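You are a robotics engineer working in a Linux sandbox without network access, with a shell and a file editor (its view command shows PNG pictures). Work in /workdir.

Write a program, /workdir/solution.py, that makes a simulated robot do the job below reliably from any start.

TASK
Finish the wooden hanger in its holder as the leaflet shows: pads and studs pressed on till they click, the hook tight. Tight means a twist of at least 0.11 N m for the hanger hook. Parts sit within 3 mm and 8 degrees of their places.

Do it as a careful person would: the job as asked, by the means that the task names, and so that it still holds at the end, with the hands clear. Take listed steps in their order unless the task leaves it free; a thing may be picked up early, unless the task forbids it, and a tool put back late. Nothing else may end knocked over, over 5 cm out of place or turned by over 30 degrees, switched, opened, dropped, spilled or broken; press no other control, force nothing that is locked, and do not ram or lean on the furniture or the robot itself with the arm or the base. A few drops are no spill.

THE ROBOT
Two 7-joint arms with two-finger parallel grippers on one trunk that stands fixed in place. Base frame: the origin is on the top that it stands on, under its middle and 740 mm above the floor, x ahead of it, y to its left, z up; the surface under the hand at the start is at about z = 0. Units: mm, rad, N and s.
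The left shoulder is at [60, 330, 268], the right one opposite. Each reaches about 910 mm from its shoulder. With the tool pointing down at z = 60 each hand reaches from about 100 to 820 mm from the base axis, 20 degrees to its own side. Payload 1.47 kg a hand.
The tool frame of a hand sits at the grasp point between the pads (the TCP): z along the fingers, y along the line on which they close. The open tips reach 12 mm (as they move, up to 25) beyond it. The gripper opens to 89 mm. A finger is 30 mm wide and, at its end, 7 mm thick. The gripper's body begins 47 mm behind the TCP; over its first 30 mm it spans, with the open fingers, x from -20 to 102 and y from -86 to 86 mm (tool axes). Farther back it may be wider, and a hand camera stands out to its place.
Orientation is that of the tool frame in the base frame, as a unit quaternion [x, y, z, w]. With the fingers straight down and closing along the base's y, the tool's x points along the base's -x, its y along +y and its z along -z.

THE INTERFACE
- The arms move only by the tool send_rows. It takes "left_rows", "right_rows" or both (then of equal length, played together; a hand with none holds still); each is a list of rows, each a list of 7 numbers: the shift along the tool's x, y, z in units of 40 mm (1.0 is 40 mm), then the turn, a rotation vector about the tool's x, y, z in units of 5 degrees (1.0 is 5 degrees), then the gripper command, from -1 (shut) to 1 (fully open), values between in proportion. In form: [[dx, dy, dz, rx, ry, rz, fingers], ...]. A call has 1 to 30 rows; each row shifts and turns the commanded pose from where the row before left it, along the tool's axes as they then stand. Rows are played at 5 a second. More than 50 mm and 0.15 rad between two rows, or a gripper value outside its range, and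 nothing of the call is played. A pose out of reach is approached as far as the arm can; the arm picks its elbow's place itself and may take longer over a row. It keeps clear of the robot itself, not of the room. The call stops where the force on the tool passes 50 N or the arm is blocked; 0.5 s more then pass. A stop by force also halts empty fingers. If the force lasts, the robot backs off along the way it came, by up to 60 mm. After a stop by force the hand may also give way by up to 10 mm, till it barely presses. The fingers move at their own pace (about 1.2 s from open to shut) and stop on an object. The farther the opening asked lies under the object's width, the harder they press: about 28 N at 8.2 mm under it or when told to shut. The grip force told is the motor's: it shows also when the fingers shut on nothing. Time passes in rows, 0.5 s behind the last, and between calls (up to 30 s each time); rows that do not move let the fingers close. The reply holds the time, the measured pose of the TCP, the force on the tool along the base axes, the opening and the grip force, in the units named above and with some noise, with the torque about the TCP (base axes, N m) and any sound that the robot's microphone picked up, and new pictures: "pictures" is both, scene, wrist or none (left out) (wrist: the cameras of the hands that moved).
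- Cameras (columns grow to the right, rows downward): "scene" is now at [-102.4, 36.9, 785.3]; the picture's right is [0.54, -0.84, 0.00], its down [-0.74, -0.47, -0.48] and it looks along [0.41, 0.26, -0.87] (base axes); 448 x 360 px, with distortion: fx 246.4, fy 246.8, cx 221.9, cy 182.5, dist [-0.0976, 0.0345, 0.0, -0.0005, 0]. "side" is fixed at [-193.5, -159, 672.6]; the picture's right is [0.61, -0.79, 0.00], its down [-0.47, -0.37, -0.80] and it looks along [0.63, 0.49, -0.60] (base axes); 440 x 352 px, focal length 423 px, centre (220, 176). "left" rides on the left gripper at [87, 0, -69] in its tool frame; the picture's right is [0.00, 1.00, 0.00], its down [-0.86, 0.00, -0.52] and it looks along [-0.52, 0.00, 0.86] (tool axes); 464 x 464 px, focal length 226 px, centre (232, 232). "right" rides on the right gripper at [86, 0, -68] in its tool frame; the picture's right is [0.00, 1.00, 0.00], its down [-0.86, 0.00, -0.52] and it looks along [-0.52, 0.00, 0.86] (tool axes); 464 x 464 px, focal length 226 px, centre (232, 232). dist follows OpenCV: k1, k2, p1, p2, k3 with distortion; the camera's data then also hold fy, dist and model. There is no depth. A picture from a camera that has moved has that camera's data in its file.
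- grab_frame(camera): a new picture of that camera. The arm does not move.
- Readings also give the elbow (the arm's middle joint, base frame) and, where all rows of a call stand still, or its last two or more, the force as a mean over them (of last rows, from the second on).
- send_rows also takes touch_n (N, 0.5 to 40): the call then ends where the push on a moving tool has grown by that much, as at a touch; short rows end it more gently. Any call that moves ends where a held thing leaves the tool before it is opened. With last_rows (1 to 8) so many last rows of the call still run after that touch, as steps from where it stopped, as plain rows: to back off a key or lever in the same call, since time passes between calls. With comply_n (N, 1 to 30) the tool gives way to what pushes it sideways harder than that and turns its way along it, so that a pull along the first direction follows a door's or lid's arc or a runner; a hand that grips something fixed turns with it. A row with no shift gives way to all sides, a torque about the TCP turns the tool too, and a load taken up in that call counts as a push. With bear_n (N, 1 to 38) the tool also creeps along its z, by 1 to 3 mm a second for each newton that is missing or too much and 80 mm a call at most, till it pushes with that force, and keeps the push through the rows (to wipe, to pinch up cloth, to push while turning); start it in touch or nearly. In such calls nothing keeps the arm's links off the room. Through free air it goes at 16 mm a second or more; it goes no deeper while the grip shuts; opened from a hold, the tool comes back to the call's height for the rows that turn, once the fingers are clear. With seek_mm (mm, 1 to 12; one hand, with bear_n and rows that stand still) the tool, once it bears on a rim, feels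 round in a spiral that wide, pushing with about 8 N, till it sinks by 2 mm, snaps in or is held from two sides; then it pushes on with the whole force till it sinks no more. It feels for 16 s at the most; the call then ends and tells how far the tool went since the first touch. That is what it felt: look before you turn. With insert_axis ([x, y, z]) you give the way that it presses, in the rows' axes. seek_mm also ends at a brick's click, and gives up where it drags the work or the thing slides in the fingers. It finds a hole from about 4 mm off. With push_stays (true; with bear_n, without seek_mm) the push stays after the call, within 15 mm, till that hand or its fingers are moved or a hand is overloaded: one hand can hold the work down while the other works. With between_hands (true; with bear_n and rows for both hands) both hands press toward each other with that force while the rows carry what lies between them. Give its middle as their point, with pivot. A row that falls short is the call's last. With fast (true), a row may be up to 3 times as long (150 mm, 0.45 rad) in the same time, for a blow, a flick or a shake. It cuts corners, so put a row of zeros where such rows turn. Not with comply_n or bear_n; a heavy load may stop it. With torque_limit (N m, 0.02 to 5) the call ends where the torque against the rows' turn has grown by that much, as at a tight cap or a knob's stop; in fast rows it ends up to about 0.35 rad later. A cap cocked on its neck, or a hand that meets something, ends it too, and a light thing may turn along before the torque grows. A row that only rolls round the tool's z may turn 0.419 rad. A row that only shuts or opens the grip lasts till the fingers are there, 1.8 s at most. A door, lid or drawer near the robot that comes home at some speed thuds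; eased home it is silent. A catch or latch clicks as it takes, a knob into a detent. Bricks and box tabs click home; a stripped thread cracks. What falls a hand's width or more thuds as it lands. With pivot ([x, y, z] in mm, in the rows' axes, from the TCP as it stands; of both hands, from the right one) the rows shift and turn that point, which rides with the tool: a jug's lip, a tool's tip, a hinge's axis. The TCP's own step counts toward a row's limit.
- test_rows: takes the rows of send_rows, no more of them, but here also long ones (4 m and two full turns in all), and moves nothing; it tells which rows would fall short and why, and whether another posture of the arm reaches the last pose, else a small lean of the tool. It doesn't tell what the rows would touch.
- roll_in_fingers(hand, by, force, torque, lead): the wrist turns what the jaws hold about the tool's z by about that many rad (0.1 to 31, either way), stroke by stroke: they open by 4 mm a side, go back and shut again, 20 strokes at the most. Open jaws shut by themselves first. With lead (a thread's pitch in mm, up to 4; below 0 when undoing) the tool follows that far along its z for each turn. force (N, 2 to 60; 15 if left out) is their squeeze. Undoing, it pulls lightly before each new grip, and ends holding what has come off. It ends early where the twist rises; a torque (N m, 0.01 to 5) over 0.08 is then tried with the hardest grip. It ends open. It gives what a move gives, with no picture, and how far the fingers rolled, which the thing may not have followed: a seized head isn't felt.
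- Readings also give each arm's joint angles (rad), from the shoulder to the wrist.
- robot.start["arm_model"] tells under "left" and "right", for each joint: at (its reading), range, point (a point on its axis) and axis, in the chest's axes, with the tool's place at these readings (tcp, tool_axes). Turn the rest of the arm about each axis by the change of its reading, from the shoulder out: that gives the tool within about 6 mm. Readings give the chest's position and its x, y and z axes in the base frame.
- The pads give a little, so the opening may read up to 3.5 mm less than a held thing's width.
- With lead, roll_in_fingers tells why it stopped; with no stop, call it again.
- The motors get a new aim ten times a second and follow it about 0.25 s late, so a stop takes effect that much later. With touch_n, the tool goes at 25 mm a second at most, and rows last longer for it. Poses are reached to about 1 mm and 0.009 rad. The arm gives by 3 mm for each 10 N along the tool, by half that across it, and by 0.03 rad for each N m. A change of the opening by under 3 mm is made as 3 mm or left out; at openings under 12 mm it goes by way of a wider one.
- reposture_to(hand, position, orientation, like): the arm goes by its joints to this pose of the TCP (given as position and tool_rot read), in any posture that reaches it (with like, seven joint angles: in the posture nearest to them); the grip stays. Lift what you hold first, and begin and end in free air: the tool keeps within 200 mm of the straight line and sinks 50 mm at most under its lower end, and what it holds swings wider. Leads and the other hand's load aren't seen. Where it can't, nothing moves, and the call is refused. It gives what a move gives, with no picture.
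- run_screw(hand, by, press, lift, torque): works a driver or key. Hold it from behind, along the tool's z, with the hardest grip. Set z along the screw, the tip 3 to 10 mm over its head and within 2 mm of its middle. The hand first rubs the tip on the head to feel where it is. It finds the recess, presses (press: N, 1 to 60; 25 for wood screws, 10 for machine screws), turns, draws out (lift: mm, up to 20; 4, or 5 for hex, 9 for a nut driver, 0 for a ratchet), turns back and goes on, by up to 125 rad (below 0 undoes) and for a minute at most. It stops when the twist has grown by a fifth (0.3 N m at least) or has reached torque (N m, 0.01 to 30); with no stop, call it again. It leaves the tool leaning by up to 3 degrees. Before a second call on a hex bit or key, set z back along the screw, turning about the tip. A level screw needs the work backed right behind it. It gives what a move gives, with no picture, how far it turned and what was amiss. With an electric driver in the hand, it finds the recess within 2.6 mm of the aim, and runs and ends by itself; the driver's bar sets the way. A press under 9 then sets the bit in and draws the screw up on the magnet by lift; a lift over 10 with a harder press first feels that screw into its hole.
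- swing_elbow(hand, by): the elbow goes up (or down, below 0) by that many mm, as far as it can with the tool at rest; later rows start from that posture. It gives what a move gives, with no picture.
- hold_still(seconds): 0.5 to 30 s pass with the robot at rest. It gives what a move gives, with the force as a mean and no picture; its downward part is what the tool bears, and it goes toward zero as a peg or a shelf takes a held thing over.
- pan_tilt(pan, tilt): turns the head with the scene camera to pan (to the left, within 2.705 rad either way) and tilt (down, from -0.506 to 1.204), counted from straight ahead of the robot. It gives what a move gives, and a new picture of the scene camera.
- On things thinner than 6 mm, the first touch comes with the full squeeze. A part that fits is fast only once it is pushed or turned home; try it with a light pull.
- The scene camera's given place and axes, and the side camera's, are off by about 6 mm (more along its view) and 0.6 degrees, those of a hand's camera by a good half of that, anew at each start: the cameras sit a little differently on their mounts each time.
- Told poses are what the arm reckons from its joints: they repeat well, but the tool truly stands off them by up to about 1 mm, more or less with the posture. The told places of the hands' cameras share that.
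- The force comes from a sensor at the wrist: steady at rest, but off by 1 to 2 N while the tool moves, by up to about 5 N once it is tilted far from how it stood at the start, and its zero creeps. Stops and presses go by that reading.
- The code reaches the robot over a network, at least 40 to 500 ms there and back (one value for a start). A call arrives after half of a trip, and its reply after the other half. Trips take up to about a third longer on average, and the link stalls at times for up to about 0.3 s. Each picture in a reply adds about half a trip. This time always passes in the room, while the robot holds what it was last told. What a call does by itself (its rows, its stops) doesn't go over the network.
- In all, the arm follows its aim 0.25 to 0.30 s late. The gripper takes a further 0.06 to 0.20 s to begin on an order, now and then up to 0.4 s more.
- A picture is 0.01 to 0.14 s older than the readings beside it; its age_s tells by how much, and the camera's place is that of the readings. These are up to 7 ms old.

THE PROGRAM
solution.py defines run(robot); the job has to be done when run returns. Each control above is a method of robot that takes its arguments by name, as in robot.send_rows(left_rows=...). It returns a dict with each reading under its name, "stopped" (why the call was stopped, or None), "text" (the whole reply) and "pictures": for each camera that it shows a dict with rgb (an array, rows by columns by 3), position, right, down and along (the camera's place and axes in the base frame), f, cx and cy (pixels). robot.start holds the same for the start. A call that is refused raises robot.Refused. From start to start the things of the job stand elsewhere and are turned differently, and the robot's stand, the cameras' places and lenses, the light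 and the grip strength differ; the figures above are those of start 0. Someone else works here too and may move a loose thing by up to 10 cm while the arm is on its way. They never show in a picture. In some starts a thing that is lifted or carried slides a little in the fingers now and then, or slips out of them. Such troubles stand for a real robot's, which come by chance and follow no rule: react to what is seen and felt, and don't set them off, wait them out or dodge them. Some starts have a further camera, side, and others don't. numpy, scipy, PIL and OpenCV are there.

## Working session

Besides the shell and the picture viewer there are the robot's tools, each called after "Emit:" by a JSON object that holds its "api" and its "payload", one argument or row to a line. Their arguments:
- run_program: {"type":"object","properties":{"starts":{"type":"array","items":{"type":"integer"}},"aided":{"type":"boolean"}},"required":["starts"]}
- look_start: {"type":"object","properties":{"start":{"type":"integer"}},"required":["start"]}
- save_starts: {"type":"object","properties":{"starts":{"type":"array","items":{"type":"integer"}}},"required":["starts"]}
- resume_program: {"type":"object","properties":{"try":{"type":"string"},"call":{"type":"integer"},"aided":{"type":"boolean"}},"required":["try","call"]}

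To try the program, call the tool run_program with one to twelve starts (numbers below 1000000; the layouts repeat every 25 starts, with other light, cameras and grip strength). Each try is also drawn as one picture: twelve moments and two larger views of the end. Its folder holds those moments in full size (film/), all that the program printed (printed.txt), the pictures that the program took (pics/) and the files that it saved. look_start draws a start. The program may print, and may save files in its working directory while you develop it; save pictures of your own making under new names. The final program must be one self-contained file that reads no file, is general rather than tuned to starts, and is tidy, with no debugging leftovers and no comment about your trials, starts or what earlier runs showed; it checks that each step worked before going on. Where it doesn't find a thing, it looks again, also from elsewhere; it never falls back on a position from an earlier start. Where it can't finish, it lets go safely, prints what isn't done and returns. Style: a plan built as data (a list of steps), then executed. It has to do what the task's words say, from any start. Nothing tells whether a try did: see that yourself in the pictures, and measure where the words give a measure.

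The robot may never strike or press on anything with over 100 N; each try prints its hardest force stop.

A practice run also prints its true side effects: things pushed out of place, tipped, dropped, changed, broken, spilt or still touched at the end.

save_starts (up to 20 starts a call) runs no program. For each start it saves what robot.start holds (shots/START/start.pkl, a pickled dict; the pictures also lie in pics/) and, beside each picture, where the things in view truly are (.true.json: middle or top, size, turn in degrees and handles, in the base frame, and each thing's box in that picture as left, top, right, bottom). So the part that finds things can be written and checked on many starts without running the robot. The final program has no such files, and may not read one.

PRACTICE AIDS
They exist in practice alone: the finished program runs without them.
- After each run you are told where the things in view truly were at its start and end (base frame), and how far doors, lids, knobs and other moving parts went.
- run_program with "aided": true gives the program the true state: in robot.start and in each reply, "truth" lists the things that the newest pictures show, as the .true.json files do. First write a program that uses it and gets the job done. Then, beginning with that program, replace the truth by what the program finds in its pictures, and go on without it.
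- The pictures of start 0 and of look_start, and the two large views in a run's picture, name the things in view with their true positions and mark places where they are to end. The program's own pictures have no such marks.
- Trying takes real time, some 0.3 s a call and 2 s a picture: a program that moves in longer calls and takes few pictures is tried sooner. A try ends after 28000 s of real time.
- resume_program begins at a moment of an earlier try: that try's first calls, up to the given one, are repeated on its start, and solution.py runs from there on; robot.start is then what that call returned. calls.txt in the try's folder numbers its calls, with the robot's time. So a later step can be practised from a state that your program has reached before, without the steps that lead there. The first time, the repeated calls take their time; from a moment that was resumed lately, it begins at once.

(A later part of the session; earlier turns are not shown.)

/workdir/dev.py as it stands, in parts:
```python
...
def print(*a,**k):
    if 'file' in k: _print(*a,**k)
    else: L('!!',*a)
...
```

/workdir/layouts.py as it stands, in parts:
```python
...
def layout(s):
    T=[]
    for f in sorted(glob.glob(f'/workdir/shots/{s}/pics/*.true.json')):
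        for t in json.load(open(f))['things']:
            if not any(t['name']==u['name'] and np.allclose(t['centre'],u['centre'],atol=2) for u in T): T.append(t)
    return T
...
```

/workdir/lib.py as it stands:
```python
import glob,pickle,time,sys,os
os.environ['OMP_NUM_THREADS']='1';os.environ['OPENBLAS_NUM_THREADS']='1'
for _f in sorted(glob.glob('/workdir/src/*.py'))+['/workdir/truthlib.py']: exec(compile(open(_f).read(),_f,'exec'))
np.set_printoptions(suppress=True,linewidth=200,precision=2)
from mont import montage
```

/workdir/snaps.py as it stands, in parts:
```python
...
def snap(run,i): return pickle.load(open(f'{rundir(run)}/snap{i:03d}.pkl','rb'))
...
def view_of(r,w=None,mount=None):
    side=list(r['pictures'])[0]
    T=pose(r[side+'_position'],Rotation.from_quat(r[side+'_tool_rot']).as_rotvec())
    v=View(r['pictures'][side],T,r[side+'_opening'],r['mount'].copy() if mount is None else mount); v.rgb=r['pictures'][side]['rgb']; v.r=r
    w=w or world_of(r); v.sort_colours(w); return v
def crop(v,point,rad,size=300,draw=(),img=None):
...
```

```bash
cd /workdir && cat src/80_job.py dev.py
```

```text
# ---------------------------------------------------------------- moving parts

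class Hand:
    """An arm with its planner; the fitting arm also uses its camera."""

    def __init__(self, arm, fitter, world, parking):
        self.arm, self.world, self.parking = arm, world, arm.chain.tools(np.array(parking))
        self.eyes = Eyes(arm, world) if arm is fitter else None
        self.planner = Planner(arm.chain, fitter.chain, world)
        self.load = None        # the move under way while a part is in the fingers

    def space(self, *without):
        return Space(self.arm.chain, self.world, without)

    def park(self):
        self.arm.travel(self.parking, self.space())

    def take(self, move):
        """Picks the part up and carries it to just above its target."""
        arm, part, grip = self.arm, move.part, move.grip
        arm.fingers(grip.opening)
        self.planner.failures.append(grip)
        arm.travel(move.pick, self.space(), hover=HOVER)
        if self.eyes and not self.eyes.confirm(part):
            raise Trouble(f"the {part.kind.name} does not lie as it seemed to")
        part.views = []
        self.lower(move.pick, force=5)
        if arm.tool[2, 3] > move.pick[2, 3] + 3:
            arm.lift(HOVER)
            raise Trouble(f"the fingers met something on their way to the {part.kind.name}")
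        arm.fingers(0)
        width = arm.opening
        if abs(width - grip.width) > grip.slack:
            arm.fingers(grip.opening)
            arm.lift(HOVER)
            raise Trouble(f"the fingers closed to {width} mm on the {part.kind.name}")
        self.load, arm.held = move, width
        arm.lift(HOVER)
        self.carry()
        self.planner.failures.remove(grip)

    def lower(self, goal, force):
        """Goes down to a pose from above it; tells whether a touch stopped it."""
        arm = self.arm
        arm.glide(moved(goal, (arm.aim[2, 3] - goal[2, 3]) * UP))
        return (arm.aim[2, 3] > goal[2, 3] + 20 and arm.line(moved(goal, 16 * UP), step=4, touch_n=force)
                or arm.line(goal, step=1.5, touch_n=force))

    def carry(self):
        move = self.load
        self.arm.travel(move.drop, self.space(move.part), loaded_balls(move.part, move.grip), HOVER)

    def put_down(self):
        """Sets the load on the table, from above its target."""
        arm, move = self.arm, self.load
        self.lower(moved(move.drop, -2 * UP), force=2.5)
        arm.glide(moved(arm.tool, 0.5 * UP))
        move.part.stops.append(move.target[:3, 3])
        self.let_go()

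    def let_go(self):
        move, self.load = self.load, None
        move.part.place, move.part.rest = move.target, move.grip.rest_after
        self.arm.fingers(release_opening(move.part.kind, move.grip))
        self.arm.lift(HOVER)

    def unload(self):
        """Returns a load that did not get to its target to where it was taken from, unless it has slipped out."""
        part, grip = self.load.part, self.load.grip
        if self.arm.held:
            self.load = Move(part, replace(grip, purpose=SHIFT, rest_after=part.rest, tool_after=grip.tool), part.place)
            self.carry()
            self.put_down()
        else:
            part.place, self.load = flat_pose(*(self.arm.tool + part.place)[:2, 3] / 2, 0), None

    def retire(self):
        """Sets down what is still in the fingers right where it is, and moves away."""
        if self.arm.held:
            self.lower(moved(self.arm.aim, (20 - self.arm.aim[2, 3]) * UP), force=2.5)
            self.let_go()
        self.park()


# ---------------------------------------------------------------- fitting parts

def set_on(hand, rim, feel):
    """Lowers the load onto its pin. If it lands on the pin's rim, that high above home, feels for the hole with that force."""
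    arm, name, seat = hand.arm, hand.load.part.kind.name, hand.load.drop
    hand.lower(moved(seat, -3 * UP), force=2.5)
    for width in (4, 5, 6):
        if not min(rim) - 2.5 < arm.tool[2, 3] - seat[2, 3] < max(rim) + 3.5:
            break
        arm.rest(3, bear_n=feel, seek_mm=width)
    height = arm.tool[2, 3] - seat[2, 3]
    if height > min(rim) - 2.5:
        arm.lift(HOVER)
        raise Trouble(f"the {name} stopped {height:.1f} mm above home")


def feel_top(hand, move):
    """Lowers the fingertips onto a part that was let go on the hanger; tells how far above home it sits."""
    arm, part = hand.arm, move.part
    top = moved(move.drop, (move.target[2, 3] + part.kind.height + tip_reach(arm.asked) - move.drop[2, 3]) * UP)
    if not hand.lower(moved(top, -4 * UP), force=3):
        arm.lift(HOVER)
        part.place = flat_pose(*top[:2, 3], 0)
        raise Trouble(f"the {part.kind.name} is not on its pin")
    return arm.tool[2, 3] - top[2, 3]


def press_on(hand):
    """Sets a stud or a pad on its pin and presses on it with the shut fingers till it clicks."""
    arm, move, kind, clicks = hand.arm, hand.load, hand.load.part.kind, hand.arm.clicks
    set_on(hand, rim=(8.5, 11.5) if kind is PAD else (8.5,), feel=8)
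    hand.let_go()
    arm.fingers(0)
    for _ in range(3):
        if arm.clicks == clicks:
            feel_top(hand, move)
            arm.press((10, 18, 25, 31, 37, 42, 43))
    arm.lift(HOVER)
    if arm.clicks == clicks:
        raise Failure(f"the {kind.name} does not click")


def slip_on(hand):
    """Slips the ring over the thread and the post, and makes sure with a finger on either side that it is down."""
    arm, move = hand.arm, hand.load
    set_on(hand, rim=(16, 28), feel=5)
    arm.line(moved(arm.tool, -14 * UP), step=1.2, touch_n=2.5)
    hand.let_go()
    arm.fingers(14)
    if feel_top(hand, move) > 2:
        arm.press((6, 10))
    height = feel_top(hand, move)
    arm.lift(HOVER)
    if height > 2.5:
        raise Failure(f"the size ring sticks {height:.1f} mm above home")


TIGHT = 0.2                 # N m: safely over the 0.11 asked
THREAD_TURNS = 4            # it is 1 mm a turn; the hook seats after whole turns from where it was set on
TIGHTENING_ANGLE = 10 * DEG  # from seated to tight
STROKE_END = -130 * DEG     # the wrist's yaw, counted as in a stance


def regrip_hook(arm, hold):
    """Lets go of the hook's loop and takes it in this pose or half a turn from it, whichever leaves room for a stroke."""
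    arm.fingers(64)
    start, end = arm.chain.stances(arm.aim), arm.chain.stances(hold)
    end[3] = STROKE_END + 100 * DEG + (end[3] - STROKE_END - 100 * DEG) % np.pi
    arm.play(arm.chain.tools(np.linspace(start, end, 16)[1:]))
    arm.glide(arm.chain.tools(end))
    arm.fingers(0)
    arm.held = 2.0


def is_on_thread(arm):
    """Whether the load is held from both sides."""
    middle, stops = arm.aim, []
    for side in (-1, 1):
        stops.append(arm.line(middle @ pose((0, 7 * side, 0)), step=1.2, touch_n=2.5))
        arm.line(middle)
    return all(stops)


def tighten(arm, unloaded, plane):
    """Turns the hook on in small steps until it is tight and in the hanger's plane; tells whether it came tight."""
    for _ in range(14):
        arm.play([arm.aim @ pose(turn=(0, 0, 1.5 * DEG))] * 5)
        twist = arm.read("ft_torque")[2] - unloaded
        if twist >= (TIGHT if turn_to_plane(arm.tool, plane) < 0.5 * DEG else 2 * TIGHT):
            return True
    return twist >= TIGHT


def turn_to_plane(tool, plane):
    """How much further the loop in the fingers has to be turned to lie in the plane."""
    return wrap(2 * (azimuth(tool[:, 0]) - azimuth(plane[:, 0]))) / 2


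def screw_on(hand):
    """Sets the hook on the thread and turns it by its loop, half a turn at a time, until it is tight."""
    arm, hanger = hand.arm, hand.world.hanger
    set_on(hand, rim=(10.5, 12), feel=5)
    if not is_on_thread(arm):
        arm.lift(HOVER)
        raise Trouble("the hook went down beside the thread")
    hold, to_go = moved(hand.load.drop, THREAD_TURNS * UP), 2 * np.pi * THREAD_TURNS
    while to_go > -3 * np.pi:
        regrip_hook(arm, hold)
        arm.rest(3)
        start, unloaded, yaw = arm.aim, arm.read("ft_torque")[2], arm.chain.stances(arm.aim)[3]
        angles = [0.0]
        while angles[-1] < yaw - STROKE_END - 5 * DEG:
            angles.append(angles[-1] + (2 if abs(to_go - angles[-1]) < 25 * DEG else 10) * DEG)
        stopped = arm.play([start @ pose((0, 0, angle / (2 * np.pi)), (0, 0, angle)) for angle in angles], torque_limit=0.1)
        if stopped and tighten(arm, unloaded, hanger):
            break
        to_go -= yaw - arm.chain.stances(arm.aim)[3]
        # A hand that turns beside the thread's axis is pulled toward it.
        pull = arm.read("wrist_force") * (1, 1, 0)
        hold = moved(arm.aim, unit(pull) * np.clip(0.2 * (np.linalg.norm(pull) - 1), 0, 1))
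    else:
        hand.let_go()
        raise Failure("the hook does not come tight")
    askew = abs(turn_to_plane(arm.tool, hanger)) / DEG
    hand.let_go()
    if to_go > 3 * np.pi or askew > 8:
        raise Failure(f"the hook came tight {askew:.0f} degrees off its place, with up to {to_go / (2 * np.pi):.1f} turns to go")


# ---------------------------------------------------------------- the plan

@dataclass(frozen=True)
class Step:
    title: str
    kind: Kind
    home: np.ndarray        # in the hanger's frame
    fit: Callable


PLAN = [
    Step("press on the left stud", STUD, pose((-67, 0, 78)), press_on),
    Step("press on the right stud", STUD, pose((67, 0, 78)), press_on),
    Step("press on the left pad", PAD, pose((-125, 0, 38)), press_on),
    Step("press on the right pad", PAD, pose((125, 0, 38)), press_on),
    Step("slip the size ring over the post", RING, pose((0, 0, 110)), slip_on),
    Step("screw the hook tight", HOOK, pose((0, 0, 126), (0, 0, TIGHTENING_ANGLE)), screw_on),
]
MOVES_PER_STEP = 16


class Job:
    """The left hand does the work; the right one only shifts parts that the left cannot get at."""

    def __init__(self, robot):
        left, right = Arm(robot, "left"), Arm(robot, "right")
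        self.world = World(left.chain.foot, right.chain.foot, mast=robot.start["pictures"]["scene"]["position"])
        self.worker = Hand(left, left, self.world, parking=(380, 80 * DEG, SAFE_HEIGHT, 0, 0))
        self.helper = Hand(right, left, self.world, parking=(300, -20 * DEG, SAFE_HEIGHT, 110 * DEG, 0))
        self.latest = None      # the part that was handled last

    def prepare(self):
        self.helper.park()
        for attempts_left in (2, 1, 0):
            try:
                return self.worker.eyes.learn_table()
            except Trouble:
                if not attempts_left:
                    raise

    def loose(self, kind, home):
        """The loose parts of this kind: the one under way first, then the nearest."""
        parts = [part for part in self.world.parts if part.kind is kind and not part.fitted]
        return sorted(parts, key=lambda part: (part is not self.latest, np.linalg.norm(part.middle - home[:3, 3])))

    def choose(self, step):
        """The hand and the move that bring the step nearer."""
        worker, helper, home = self.worker, self.helper, self.world.hanger @ step.home
        if not self.loose(step.kind, home):
            worker.eyes.gather_parts(worker.eyes.survey())
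        for part in self.loose(step.kind, home):
            worker.eyes.study(part)
            move = worker.planner.next_move(part, worker.arm.aim, home) or worker.planner.clearing_move(part, worker.arm.aim)
            if move:
                if move.part is not part:
                    worker.eyes.study(move.part)
                return worker, move
            move = helper.planner.next_move(part, helper.arm.aim)
            if move:
                return helper, move
            part.views = part.views[-1:]
        for hand in (worker, helper):
            hand.arm.chain.missed.clear()
        raise Trouble(f"found no {step.kind.name} that the fingers can get at")

    def do(self, step):
        for _ in range(MOVES_PER_STEP):
            try:
                self.unload()
                hand, move = self.choose(step)
                if hand is self.helper:
                    self.worker.park()
                self.latest = move.part
                hand.take(move)
                if move.grip.purpose == FIT:
                    step.fit(hand)
                    move.part.fitted = True
                    return
                hand.put_down()
            except Trouble as trouble:
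                print(f"{step.title}: {trouble}")
        raise Failure(f"could not {step.title}")

    def unload(self):
        """Puts back what the hands still hold, and gets the helper out of the way."""
        for hand in (self.helper, self.worker):
            if hand.load:
                hand.unload()
        if np.linalg.norm((self.helper.arm.tool - self.helper.parking)[:3, 3]) > 20:
            self.helper.park()
            for part in self.world.parts:
                part.views = []


def run(robot):
    job, steps = Job(robot), list(PLAN)
    try:
        job.prepare()
        while steps:
            job.do(steps[0])
            steps.pop(0)
    except (Trouble, Failure, robot.Refused) as trouble:
        print(f"Stopped: {trouble}")
    for tidy_up in (job.unload, job.helper.retire, job.worker.retire):
        try:
            tidy_up()
        except (Trouble, robot.Refused) as trouble:
            print(f"While clearing the hands: {trouble}")
    print("Not done: " + "; ".join(step.title for step in steps) if steps else "The hanger is finished.")


# ======================= development wrapper (not part of the final program)
import pickle,time,traceback
np.set_printoptions(suppress=True,linewidth=220,precision=1)
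_log=[None]; _n=[0]; _job=[None]
def L(*a): print(*a,file=_log[0],flush=True)
_print=print
def print(*a,**k):
    if 'file' in k: _print(*a,**k)
    else: L('!!',*a)
def _fp(T): return np.r_[T[:2,3],azimuth(T[:,0])/DEG]
def _d(c,t): s=c.stances(t); return f'r{s[0]:.0f}b{s[1]/DEG:.0f}z{s[2]:.0f}y{s[3]/DEG:.0f}p{s[4]/DEG:.0f}'
def _wrap(cls,name,after=None,before=None):
    f=getattr(cls,name)
    def g(self,*a,**k):
        if before: before(self,*a,**k)
        r=f(self,*a,**k)
        if after: after(self,r,*a,**k)
        return r
    setattr(cls,name,g)
def _tr(arm,kind,near):
    T=[t for t in arm.reading.get('truth',[]) if t['name'].split()[-1]==kind.name.split()[-1]]
    t=min(T,key=lambda t:np.linalg.norm(t['centre']-near),default=None)
    return (t['centre'],t['yaw'],t['tilt']) if t else ''
def _shot(self,view):
    j=_job[0]; w=self.world; ld=j.worker.load or j.helper.load; view.n=_n[0]
    pickle.dump(dict(self.arm.reading,mount=self.mount.copy(),hanger=w.hanger,table=np.packbits(w.table),leaf=[s.corners for s in w.leaflet_solids],parts=[(p.kind.name,p.rest,p.place,p.fitted) for p in w.parts],
        load=ld and (ld.part.kind.name,ld.part.rest,ld.grip.tool,ld.drop)),open(f'snap{_n[0]:03d}.pkl','wb')); _n[0]+=1
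    if ld: L('  held',view.n,self.arm.tool[:3,3],self.arm.opening,_tr(self.arm,ld.part.kind,self.arm.tool[:3,3]))
_wrap(Eyes,'shoot',_shot)
_wrap(Eyes,'learn_table',lambda s,r:(L('hanger',_fp(s.world.hanger),[(t['centre'],t['yaw']) for t in s.arm.reading.get('truth',[]) if 'wooden' in t['name']],'mount',s.mount[:3,3],(turn_between(np.eye(4),s.mount)/DEG).round(2).tolist())))
_wrap(Eyes,'gather_parts',lambda s,r,v:L('parts',[x.n for x in v],*[f'{p.kind.name} {p.rest} {_fp(p.place).round()} {p.support:.2f};' for p in s.world.parts if not p.fitted]))
_wrap(Eyes,'find_again',lambda s,r,p,v,near=None:L(' see',[x.n for x in v],r,p.kind.name,p.rest,_fp(p.place),round(p.support,2),'?'*int(p.doubtful),_tr(s.arm,p.kind,p.middle)))
_wrap(Eyes,'sighting',lambda s,r,p,v,near=None:r or len(v)>1 or near is None or L(' see',[v[0].n],'False blind',_tr(s.arm,p.kind,p.middle)))
_wrap(Hand,'take',before=lambda s,m:L(f't={s.arm.reading["time_s"]}',s.arm.side,['FIT','TURN','SHIFT'][m.grip.purpose],m.part.kind.name,_d(s.arm.chain,m.pick),'w',m.grip.width,m.grip.opening,'->',_d(s.arm.chain,m.drop),_fp(m.target)))
def _played(s,r,poses,pictures='none',**o):
    R=s.reading; ld=_job[0].worker.load; fit=ld and ld.grip.purpose==FIT; touch='force on the tool changed' in str(r)
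    if 'out of reach' in R['text']: L('   REACH',_d(s.chain,poses[-1]),s.read('joint angles'))
    if touch and (ld and not fit and abs((s.tool-ld.drop)[2,3])<2.5 or o.get('touch_n')==3): return
    if r or 'bear_n' in o or 'heard' in R or ('torque_limit' in o and np.linalg.norm(s.read('wrist_force'))>2):
        L('   ',*[k[:4]+str(round(v,1)) for k,v in o.items()],(s.tool-ld.drop)[:3,3]@_job[0].world.hanger[:3,:3] if ld else s.tool[:3,3],'F',s.read('wrist_force'),'o',s.opening,R.get('heard',''),'' if touch else str(r or '').split('):')[-1][:16])
def _wrapf(name,after):
    f=globals()[name]
    def g(*a,**k):
        r=f(*a,**k); after(r,*a,**k); return r
    globals()[name]=g
_wrapf('feel_top',lambda r,*a:L('    top',round(r,1)))
_wrapf('tighten',lambda r,arm,u,pl:L('    TIGHT',r,round(arm.read('ft_torque')[2]-u,3),round(turn_to_plane(arm.tool,pl)/DEG,1)))
_wrap(Arm,'play',_played)
def _reaches(s,r,poses):
    if not r:
        o=poses[:-1][::-(len(poses) // 29 + 1)][::-1] + poses[-1:]; t=s.robot.test_rows(**s.rows(o))["text"]; t=t[t.index('(row ')+5:]
        L('  short',s.side,_d(s.chain,o[int(t.split(':')[0])-1]),'of',len(o),t[:90],'goal',_d(s.chain,o[-1]))
_wrap(Arm,'reaches',_reaches)
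_wrap(Arm,'reposture',lambda s,r,g:L('  reposture',s.side,r,_d(s.chain,g)))
_wrap(Hand,'carry',lambda s,r:s.eyes.shoot() if s.load.grip.purpose==FIT else None)
_wrap(Hand,'unload',before=lambda s:s.arm.held or L('  slip at',s.arm.tool[:3,3],_d(s.arm.chain,s.arm.tool)))
_wrap(Job,'prepare',before=lambda s:_job.__setitem__(0,s))
_run=run
def run(robot):
    _log[0]=open('log.txt','w'); t=time.process_time()
    try: _run(robot)
    except Exception: L(traceback.format_exc()); raise
    L('cpu',round(time.process_time()-t))
```

```bash
cd /workdir && cat ed.py snaps.py sm.py plantest.py
```

```text
def sub(f,a,b):
    import glob
    f=glob.glob(f'/workdir/src/{f}*')[0] if f[0].isdigit() else f
    s=open(f).read(); assert s.count(a)==1,(f,a,s.count(a)); open(f,'w').write(s.replace(a,b))
from lib import *
def fp(T): return np.r_[T[:2,3],azimuth(T[:,0])/DEG]
KN={k.name:k for k in (STUD,PAD,RING,HOOK)}
def rundir(n): return sorted(glob.glob(f'/workdir/runs/{n}*'))[0] if isinstance(n,str) else sorted(glob.glob(f'/workdir/runs/{n:03d}_*'))[0]
def snap(run,i): return pickle.load(open(f'{rundir(run)}/snap{i:03d}.pkl','rb'))
def leaf_frame(C):
    a,b=sorted(C[np.abs(C[:,2]-2)<0.1],key=lambda p:-p[1]); return flat_pose(*(a+b)[:2]/2,azimuth(b-a))
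def world_of(r):
    w=World(np.array([60,330,0.]),np.array([60,-330,0.]),(-101,45))
    if r['hanger'] is not None:
        w.set_hanger(r['hanger']); w.set_leaflet(leaf_frame(r['leaf'][0])) if r['leaf'] else 0
        w.set_table(np.unpackbits(r['table'])[:w.table.size].reshape(w.table.shape)>0)
    w.parts=[Part(KN[n],rest,pl,fitted=f) for n,rest,pl,f in r['parts']]
    return w
def view_of(r,w=None,mount=None):
    side=list(r['pictures'])[0]
    T=pose(r[side+'_position'],Rotation.from_quat(r[side+'_tool_rot']).as_rotvec())
    v=View(r['pictures'][side],T,r[side+'_opening'],r['mount'].copy() if mount is None else mount); v.rgb=r['pictures'][side]['rgb']; v.r=r
    w=w or world_of(r); v.sort_colours(w); return v
def crop(v,point,rad,size=300,draw=(),img=None):
    c=v.project([point])[0]; h=rad*v.scale(point); k=size/(2*h)
    M=np.array([[k,0,size/2-k*c[0]],[0,k,size/2-k*c[1]]])
    im=cv2.warpAffine(v.rgb if img is None else img,M,(size,size),flags=cv2.INTER_CUBIC)
    if im.ndim==2: im=np.dstack([np.clip(im*200+50,0,255).astype('u1')]*3)
    im=np.ascontiguousarray(im)
    for n,(shape,frame) in enumerate(draw):
        m=np.zeros((size,size),'u1')
        for s in shape:
            P=v.project(apply(frame,s.corners))@M[:,:2].T+M[:,2]
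            cv2.fillConvexPoly(m,cv2.convexHull(np.rint(P).astype('i4')),255)
        cv2.drawContours(im,cv2.findContours(m,cv2.RETR_LIST,cv2.CHAIN_APPROX_NONE)[0],-1,[(255,0,0),(0,90,255),(0,200,0)][n%3],1)
    return im
import sys,glob,re
for d in sorted(glob.glob(f'/workdir/runs/{sys.argv[1]}*'),key=lambda d:int(d.split('start')[1])):
    o=[]
    for l in open(d+'/log.txt'):
        w=l.split(); v=re.findall(r'\[([^\]]*)\]',l)
        if l.startswith('parts'): o.append('<'+' '.join(x.strip(';')[2:] for x in re.findall(r'0\.\d\d;',l))+'>')
        elif l.startswith('t='): o.append('|'+('R' if w[1]=='right' else '')+w[2][0]+w[3][:2])
        elif l.startswith(' see'):
            if 'False' in l: o.append('x')
            elif '?' in l: o.append('?')
        elif l.startswith('!!'): o.append('!'+l.split(':')[-1].strip()[4:32].replace(' ','_'))
        elif w[0].startswith('bear'): o.append('s('+','.join(v[0].split())+')')
        elif 'snap' in w: o.append('c'+v[1].split()[2].split('.')[0])
        elif w[0]=='TIGHT': o.append(' '.join(w))
        elif w[0] in('REACH','short','reposture','cpu','Traceback'): o.append(' '.join(w[:2]))
        elif w[0].startswith('torq') and 'torque' not in l: o.append('F('+','.join(v[1].split())+')')
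    print(d.split('start')[1]+':',' '.join(o).replace(' |','|'))
from snaps import *
from layouts import layout
def make(s):
    st=pickle.load(open(f'shots/{s}/start.pkl','rb')); C=[Chain(st['arm_model'][k],pose(st['chest position'])) for k in('left','right')]
    R=[d for d in sorted(glob.glob('runs/*')) if int(d.split('start')[1])%25==s and os.path.exists(d+'/snap011.pkl') and int(d[5:8])>=16]
    if R: return C,world_of(snap(R[-1][5:],11))
    T=layout(s); H,L=true_frames(T)
    if H is None and L is None: H=flat_pose(420,280,-np.pi/2)
    if H is None: H=L@pose((0,-70,0))
    if L is None: L=H@pose((0,80,0))
    w=World(C[0].foot,C[1].foot,(-101,45)); w.set_hanger(H); w.set_leaflet(L); w.parts=true_parts(T)
    G=apply(inverse(L),GRID.reshape(-1,3)).reshape(GRID.shape)
    edge=max(600,max(p.middle[1] for p in w.parts)+30)
    tab=(GRID[...,0]>-30)&(GRID[...,1]<edge)&(GRID[...,1]>-200)&(G[...,1]<200)&~((G[...,1]>0)&(abs(G[...,0])<210))
    tab&=np.linalg.norm(GRID-apply(H,[(530,0,0)])[0],axis=-1)>120
    w.set_table(tab); return C,w
def desc(c,t):
    s=c.stances(t); return f'r{s[0]:.0f}y{s[3]/DEG:.0f}p{s[4]/DEG:.0f}'
def solve(C,w):
    c=C[0]; pl,hp=Planner(c,c,w),Planner(C[1],c,w); tool=c.tools(np.array([300,0,300,0,0])); ht=C[1].tools(np.array([300,-.35,330,1.9,0])); log=[]
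    for step in PLAN:
        kind,home=step.kind,w.hanger@step.home; latest=None
        for it in range(7):
            cand=sorted([p for p in w.parts if p.kind is kind and not p.fitted],key=lambda p:(p is not latest,np.linalg.norm(p.middle-home[:3,3])))
            for p in cand:
                who=''; m=pl.next_move(p,tool,home) or pl.clearing_move(p,tool)
                if not m: who='R'; m=hp.next_move(p,ht)
                if m: break
            if not m: log.append(f'**NO {kind.name} {fp(cand[0].place).round()}**'); cand[0].fitted=True; cand[0].place=home; break
            g=m.grip; latest=m.part
            if g.purpose==SHIFT:
                e=pl.grip_ease(Space(C[bool(who)],w,[m.part]),m.part.place,[g])[0]
                log.append(f'{who}{m.part.kind.name[-4:]}'+(f'({desc(c,m.pick)}w{g.width}e{e:.1f})' if e<0.45 else '')+f'>{m.target[0,3]:.0f},{m.target[1,3]:.0f}')
            elif g.purpose==TURN: log.append('T')
            m.part.place,m.part.rest,tool=m.target,g.rest_after,m.drop; m.part.stops.append(m.target[:3,3])
            if g.purpose==FIT: m.part.fitted=True; break
    return log
if __name__=='__main__':
    for s in map(int,sys.argv[1:]) if sys.argv[1:] else range(25):
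        t=time.time(); print(s,' '.join(solve(*make(s))),round(time.time()-t),flush=True)
```

```bash
cd /workdir && grep -n "hook" runs/022_start10/log.txt | cut -c1-200 | head -50; cat layouts.py | head -20; python3 -c "
from layouts import layout
for s in range(25):
    print(s,[(t['centre'],t['tilt']) for t in layout(s) if 'hook' in t['name']],end='; ')
"
```

```text
1:parts [0, 1, 2, 3, 4, 5, 6, 7, 8, 9, 10] pad upright [  5. 470.  87.] 0.95; pad upright [150. 399. 123.] 0.94; size ring lying [ 36. 552.  38.] 0.84; stud lying [218. 349. 125.] 0.91; stud lying [ 2
86: see [55] True hook lying right [-214.7  438.5   30.2] 0.47  ([100.0, 625.0, 2.0], 1.0, 90)
89: see [57] True hook lying right [183.  330.3 -39.4] 0.49  ([100.0, 625.0, 2.0], 1.0, 90)
92:!! screw the hook tight: the hook is not where it was
93:parts [60, 61, 62, 63, 64, 65, 66] hook lying right [ 99. 625.  92.] 0.75;
97: see [69] True hook lying right [-214.3  387.    78.2] 0.47  ([100.0, 625.0, 2.0], 1.0, 90)
100: see [71] False hook lying right [-214.3  387.    78.2] 0.47  ([100.0, 625.0, 2.0], 1.0, 90)
101: see [72] False hook lying right [-214.3  387.    78.2] 0.47  ([100.0, 625.0, 2.0], 1.0, 90)
102:!! screw the hook tight: the hook is not where it was
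103:parts [73, 74, 75, 76, 77, 78, 79] hook lying right [100. 625.  91.] 0.67;
107: see [82] True hook lying left [-85.9 573.   48.8] 0.48  ([100.0, 625.0, 2.0], 1.0, 90)
108:!! screw the hook tight: the arm did not get there (None)
109:!! screw the hook tight: the arm did not get there (None)
111:!! screw the hook tight: the arm did not get there (stopped in row 3 (left hand): the force on the tool passed its limit at 80 N (the readings are from after the stop); the commanded pose is now t
112:!! screw the hook tight: the arm did not get there (None)
114:!! screw the hook tight: the arm did not get there (stopped in row 3 (left hand): the force on the tool passed its limit at 82 N (the readings are from after the stop); the commanded pose is now t
115:!! screw the hook tight: the arm did not get there (None)
116:!! screw the hook tight: the arm did not get there (None)
118:!! screw the hook tight: the arm did not get there (stopped in row 3 (left hand): the force on the tool passed its limit at 65 N (the readings are from after the stop); the commanded pose is now t
119:!! screw the hook tight: the arm did not get there (None)
120:!! screw the hook tight: the arm did not get there (None)
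122:!! screw the hook tight: the arm did not get there (stopped in row 3 (left hand): the force on the tool passed its limit at 68 N (the readings are from after the stop); the commanded pose is now t
123:!! screw the hook tight: the arm did not get there (None)
125:!! screw the hook tight: the arm did not get there (stopped in row 3 (left hand): the force on the tool passed its limit at 51 N (the readings are from after the stop); the commanded pose is now t
126:!! screw the hook tight: the arm did not get there (None)
127:!! Stopped: could not screw the hook tight
129:!! Not done: screw the hook tight
import json,glob,numpy as np
def layout(s):
    T=[]
    for f in sorted(glob.glob(f'/workdir/shots/{s}/pics/*.true.json')):
        for t in json.load(open(f))['things']:
            if not any(t['name']==u['name'] and np.allclose(t['centre'],u['centre'],atol=2) for u in T): T.append(t)
    return T
if __name__=='__main__':
    import cv2
    S=0.42;W=int(900*S);H=int(800*S)
    M=np.full((5*H,5*W,3),255,np.uint8)
    for s in range(25):
        im=np.full((H,W,3),245,np.uint8)
        P=lambda x,y:(int((780-y)*S),int((720-x)*S))
        cv2.circle(im,P(60,330),int(63*S),(150,150,150),-1); cv2.circle(im,P(60,330),int(212*S),(150,150,150),1); cv2.circle(im,P(60,-330),int(715*S),(0,150,0),1)
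        for t in layout(s):
            n=t['name'];x,y,z=t['centre'];a=np.radians(t.get('yaw',0));sx,sy,sz=t.get('size',[150,150,70])
            col={'ring':(0,200,230),'pad':(180,100,255),'stud':(255,0,0),'hook':(0,0,0),'hanger':(20,70,130),'leaflet':(200,200,200)}.get(n.split()[-1],(230,180,100))
            if 'wooden' in n: sx,sy=320,70
            if 'stud' in n: sx=25
0 [([382.0, 224.0, 7.0], 97)]; 1 [([363.0, 299.0, 7.0], 97)]; 2 [([238.0, 245.0, 7.0], 97)]; 3 [([442.0, 372.0, 41.0], 0)]; 4 [([269.0, 588.0, 7.0], 97)]; 5 [([381.0, 362.0, 7.0], 97)]; 6 [([363.0, 537.0, 7.0], 97)]; 7 [([332.0, 439.0, 7.0], 97)]; 8 [([415.0, 447.0, 7.0], 97)]; 9 [([163.0, 548.0, 7.0], 97)]; 10 [([100.0, 625.0, 2.0], 90)]; 11 [([318.0, 346.0, 7.0], 97)]; 12 [([155.0, 209.0, 7.0], 97)]; 13 [([296.0, 413.0, 7.0], 97)]; 14 [([356.0, 452.0, 7.0], 97)]; 15 [([165.0, 162.0, 7.0], 97)]; 16 [([280.0, 425.0, 7.0], 97)]; 17 [([227.0, 572.0, 7.0], 97)]; 18 [([251.0, 554.0, 7.0], 97)]; 19 [([291.0, 401.0, 7.0], 97)]; 20 [([315.0, 331.0, 41.0], 0)]; 21 [([223.0, 466.0, 7.0], 97)]; 22 [([331.0, 355.0, 7.0], 97)]; 23 [([343.0, 493.0, 7.0], 97)]; 24 [([296.0, 573.0, 7.0], 97)]; 
```

```bash
cd /workdir && cat > t1.py <<'E'
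from snaps import *
ims=[];ims2=[]
for i in (54,55,67,69):
    r=snap('022_start10',i); v=view_of(r)
    t=[t for t in r['truth'] if 'hook' in t['name']][0]; print(t['centre'],t['yaw'],t['tilt'])
    ims.append(crop(v,np.array(t['centre'],float),75,300)); ims2.append(crop(v,np.array(t['centre'],float),75,300,img=v.scores['chrome']*v.plain-0.25*~v.plain))
from PIL import Image
Image.fromarray(np.vstack([np.hstack(ims),np.hstack(ims2)])).save('v/a.png')
E
python3 t1.py
```

```text
[100.0, 625.0, 2.0] 1.0 90
[100.0, 625.0, 2.0] 1.0 90
[100.0, 625.0, 2.0] 1.0 90
[100.0, 625.0, 2.0] 1.0 90
```

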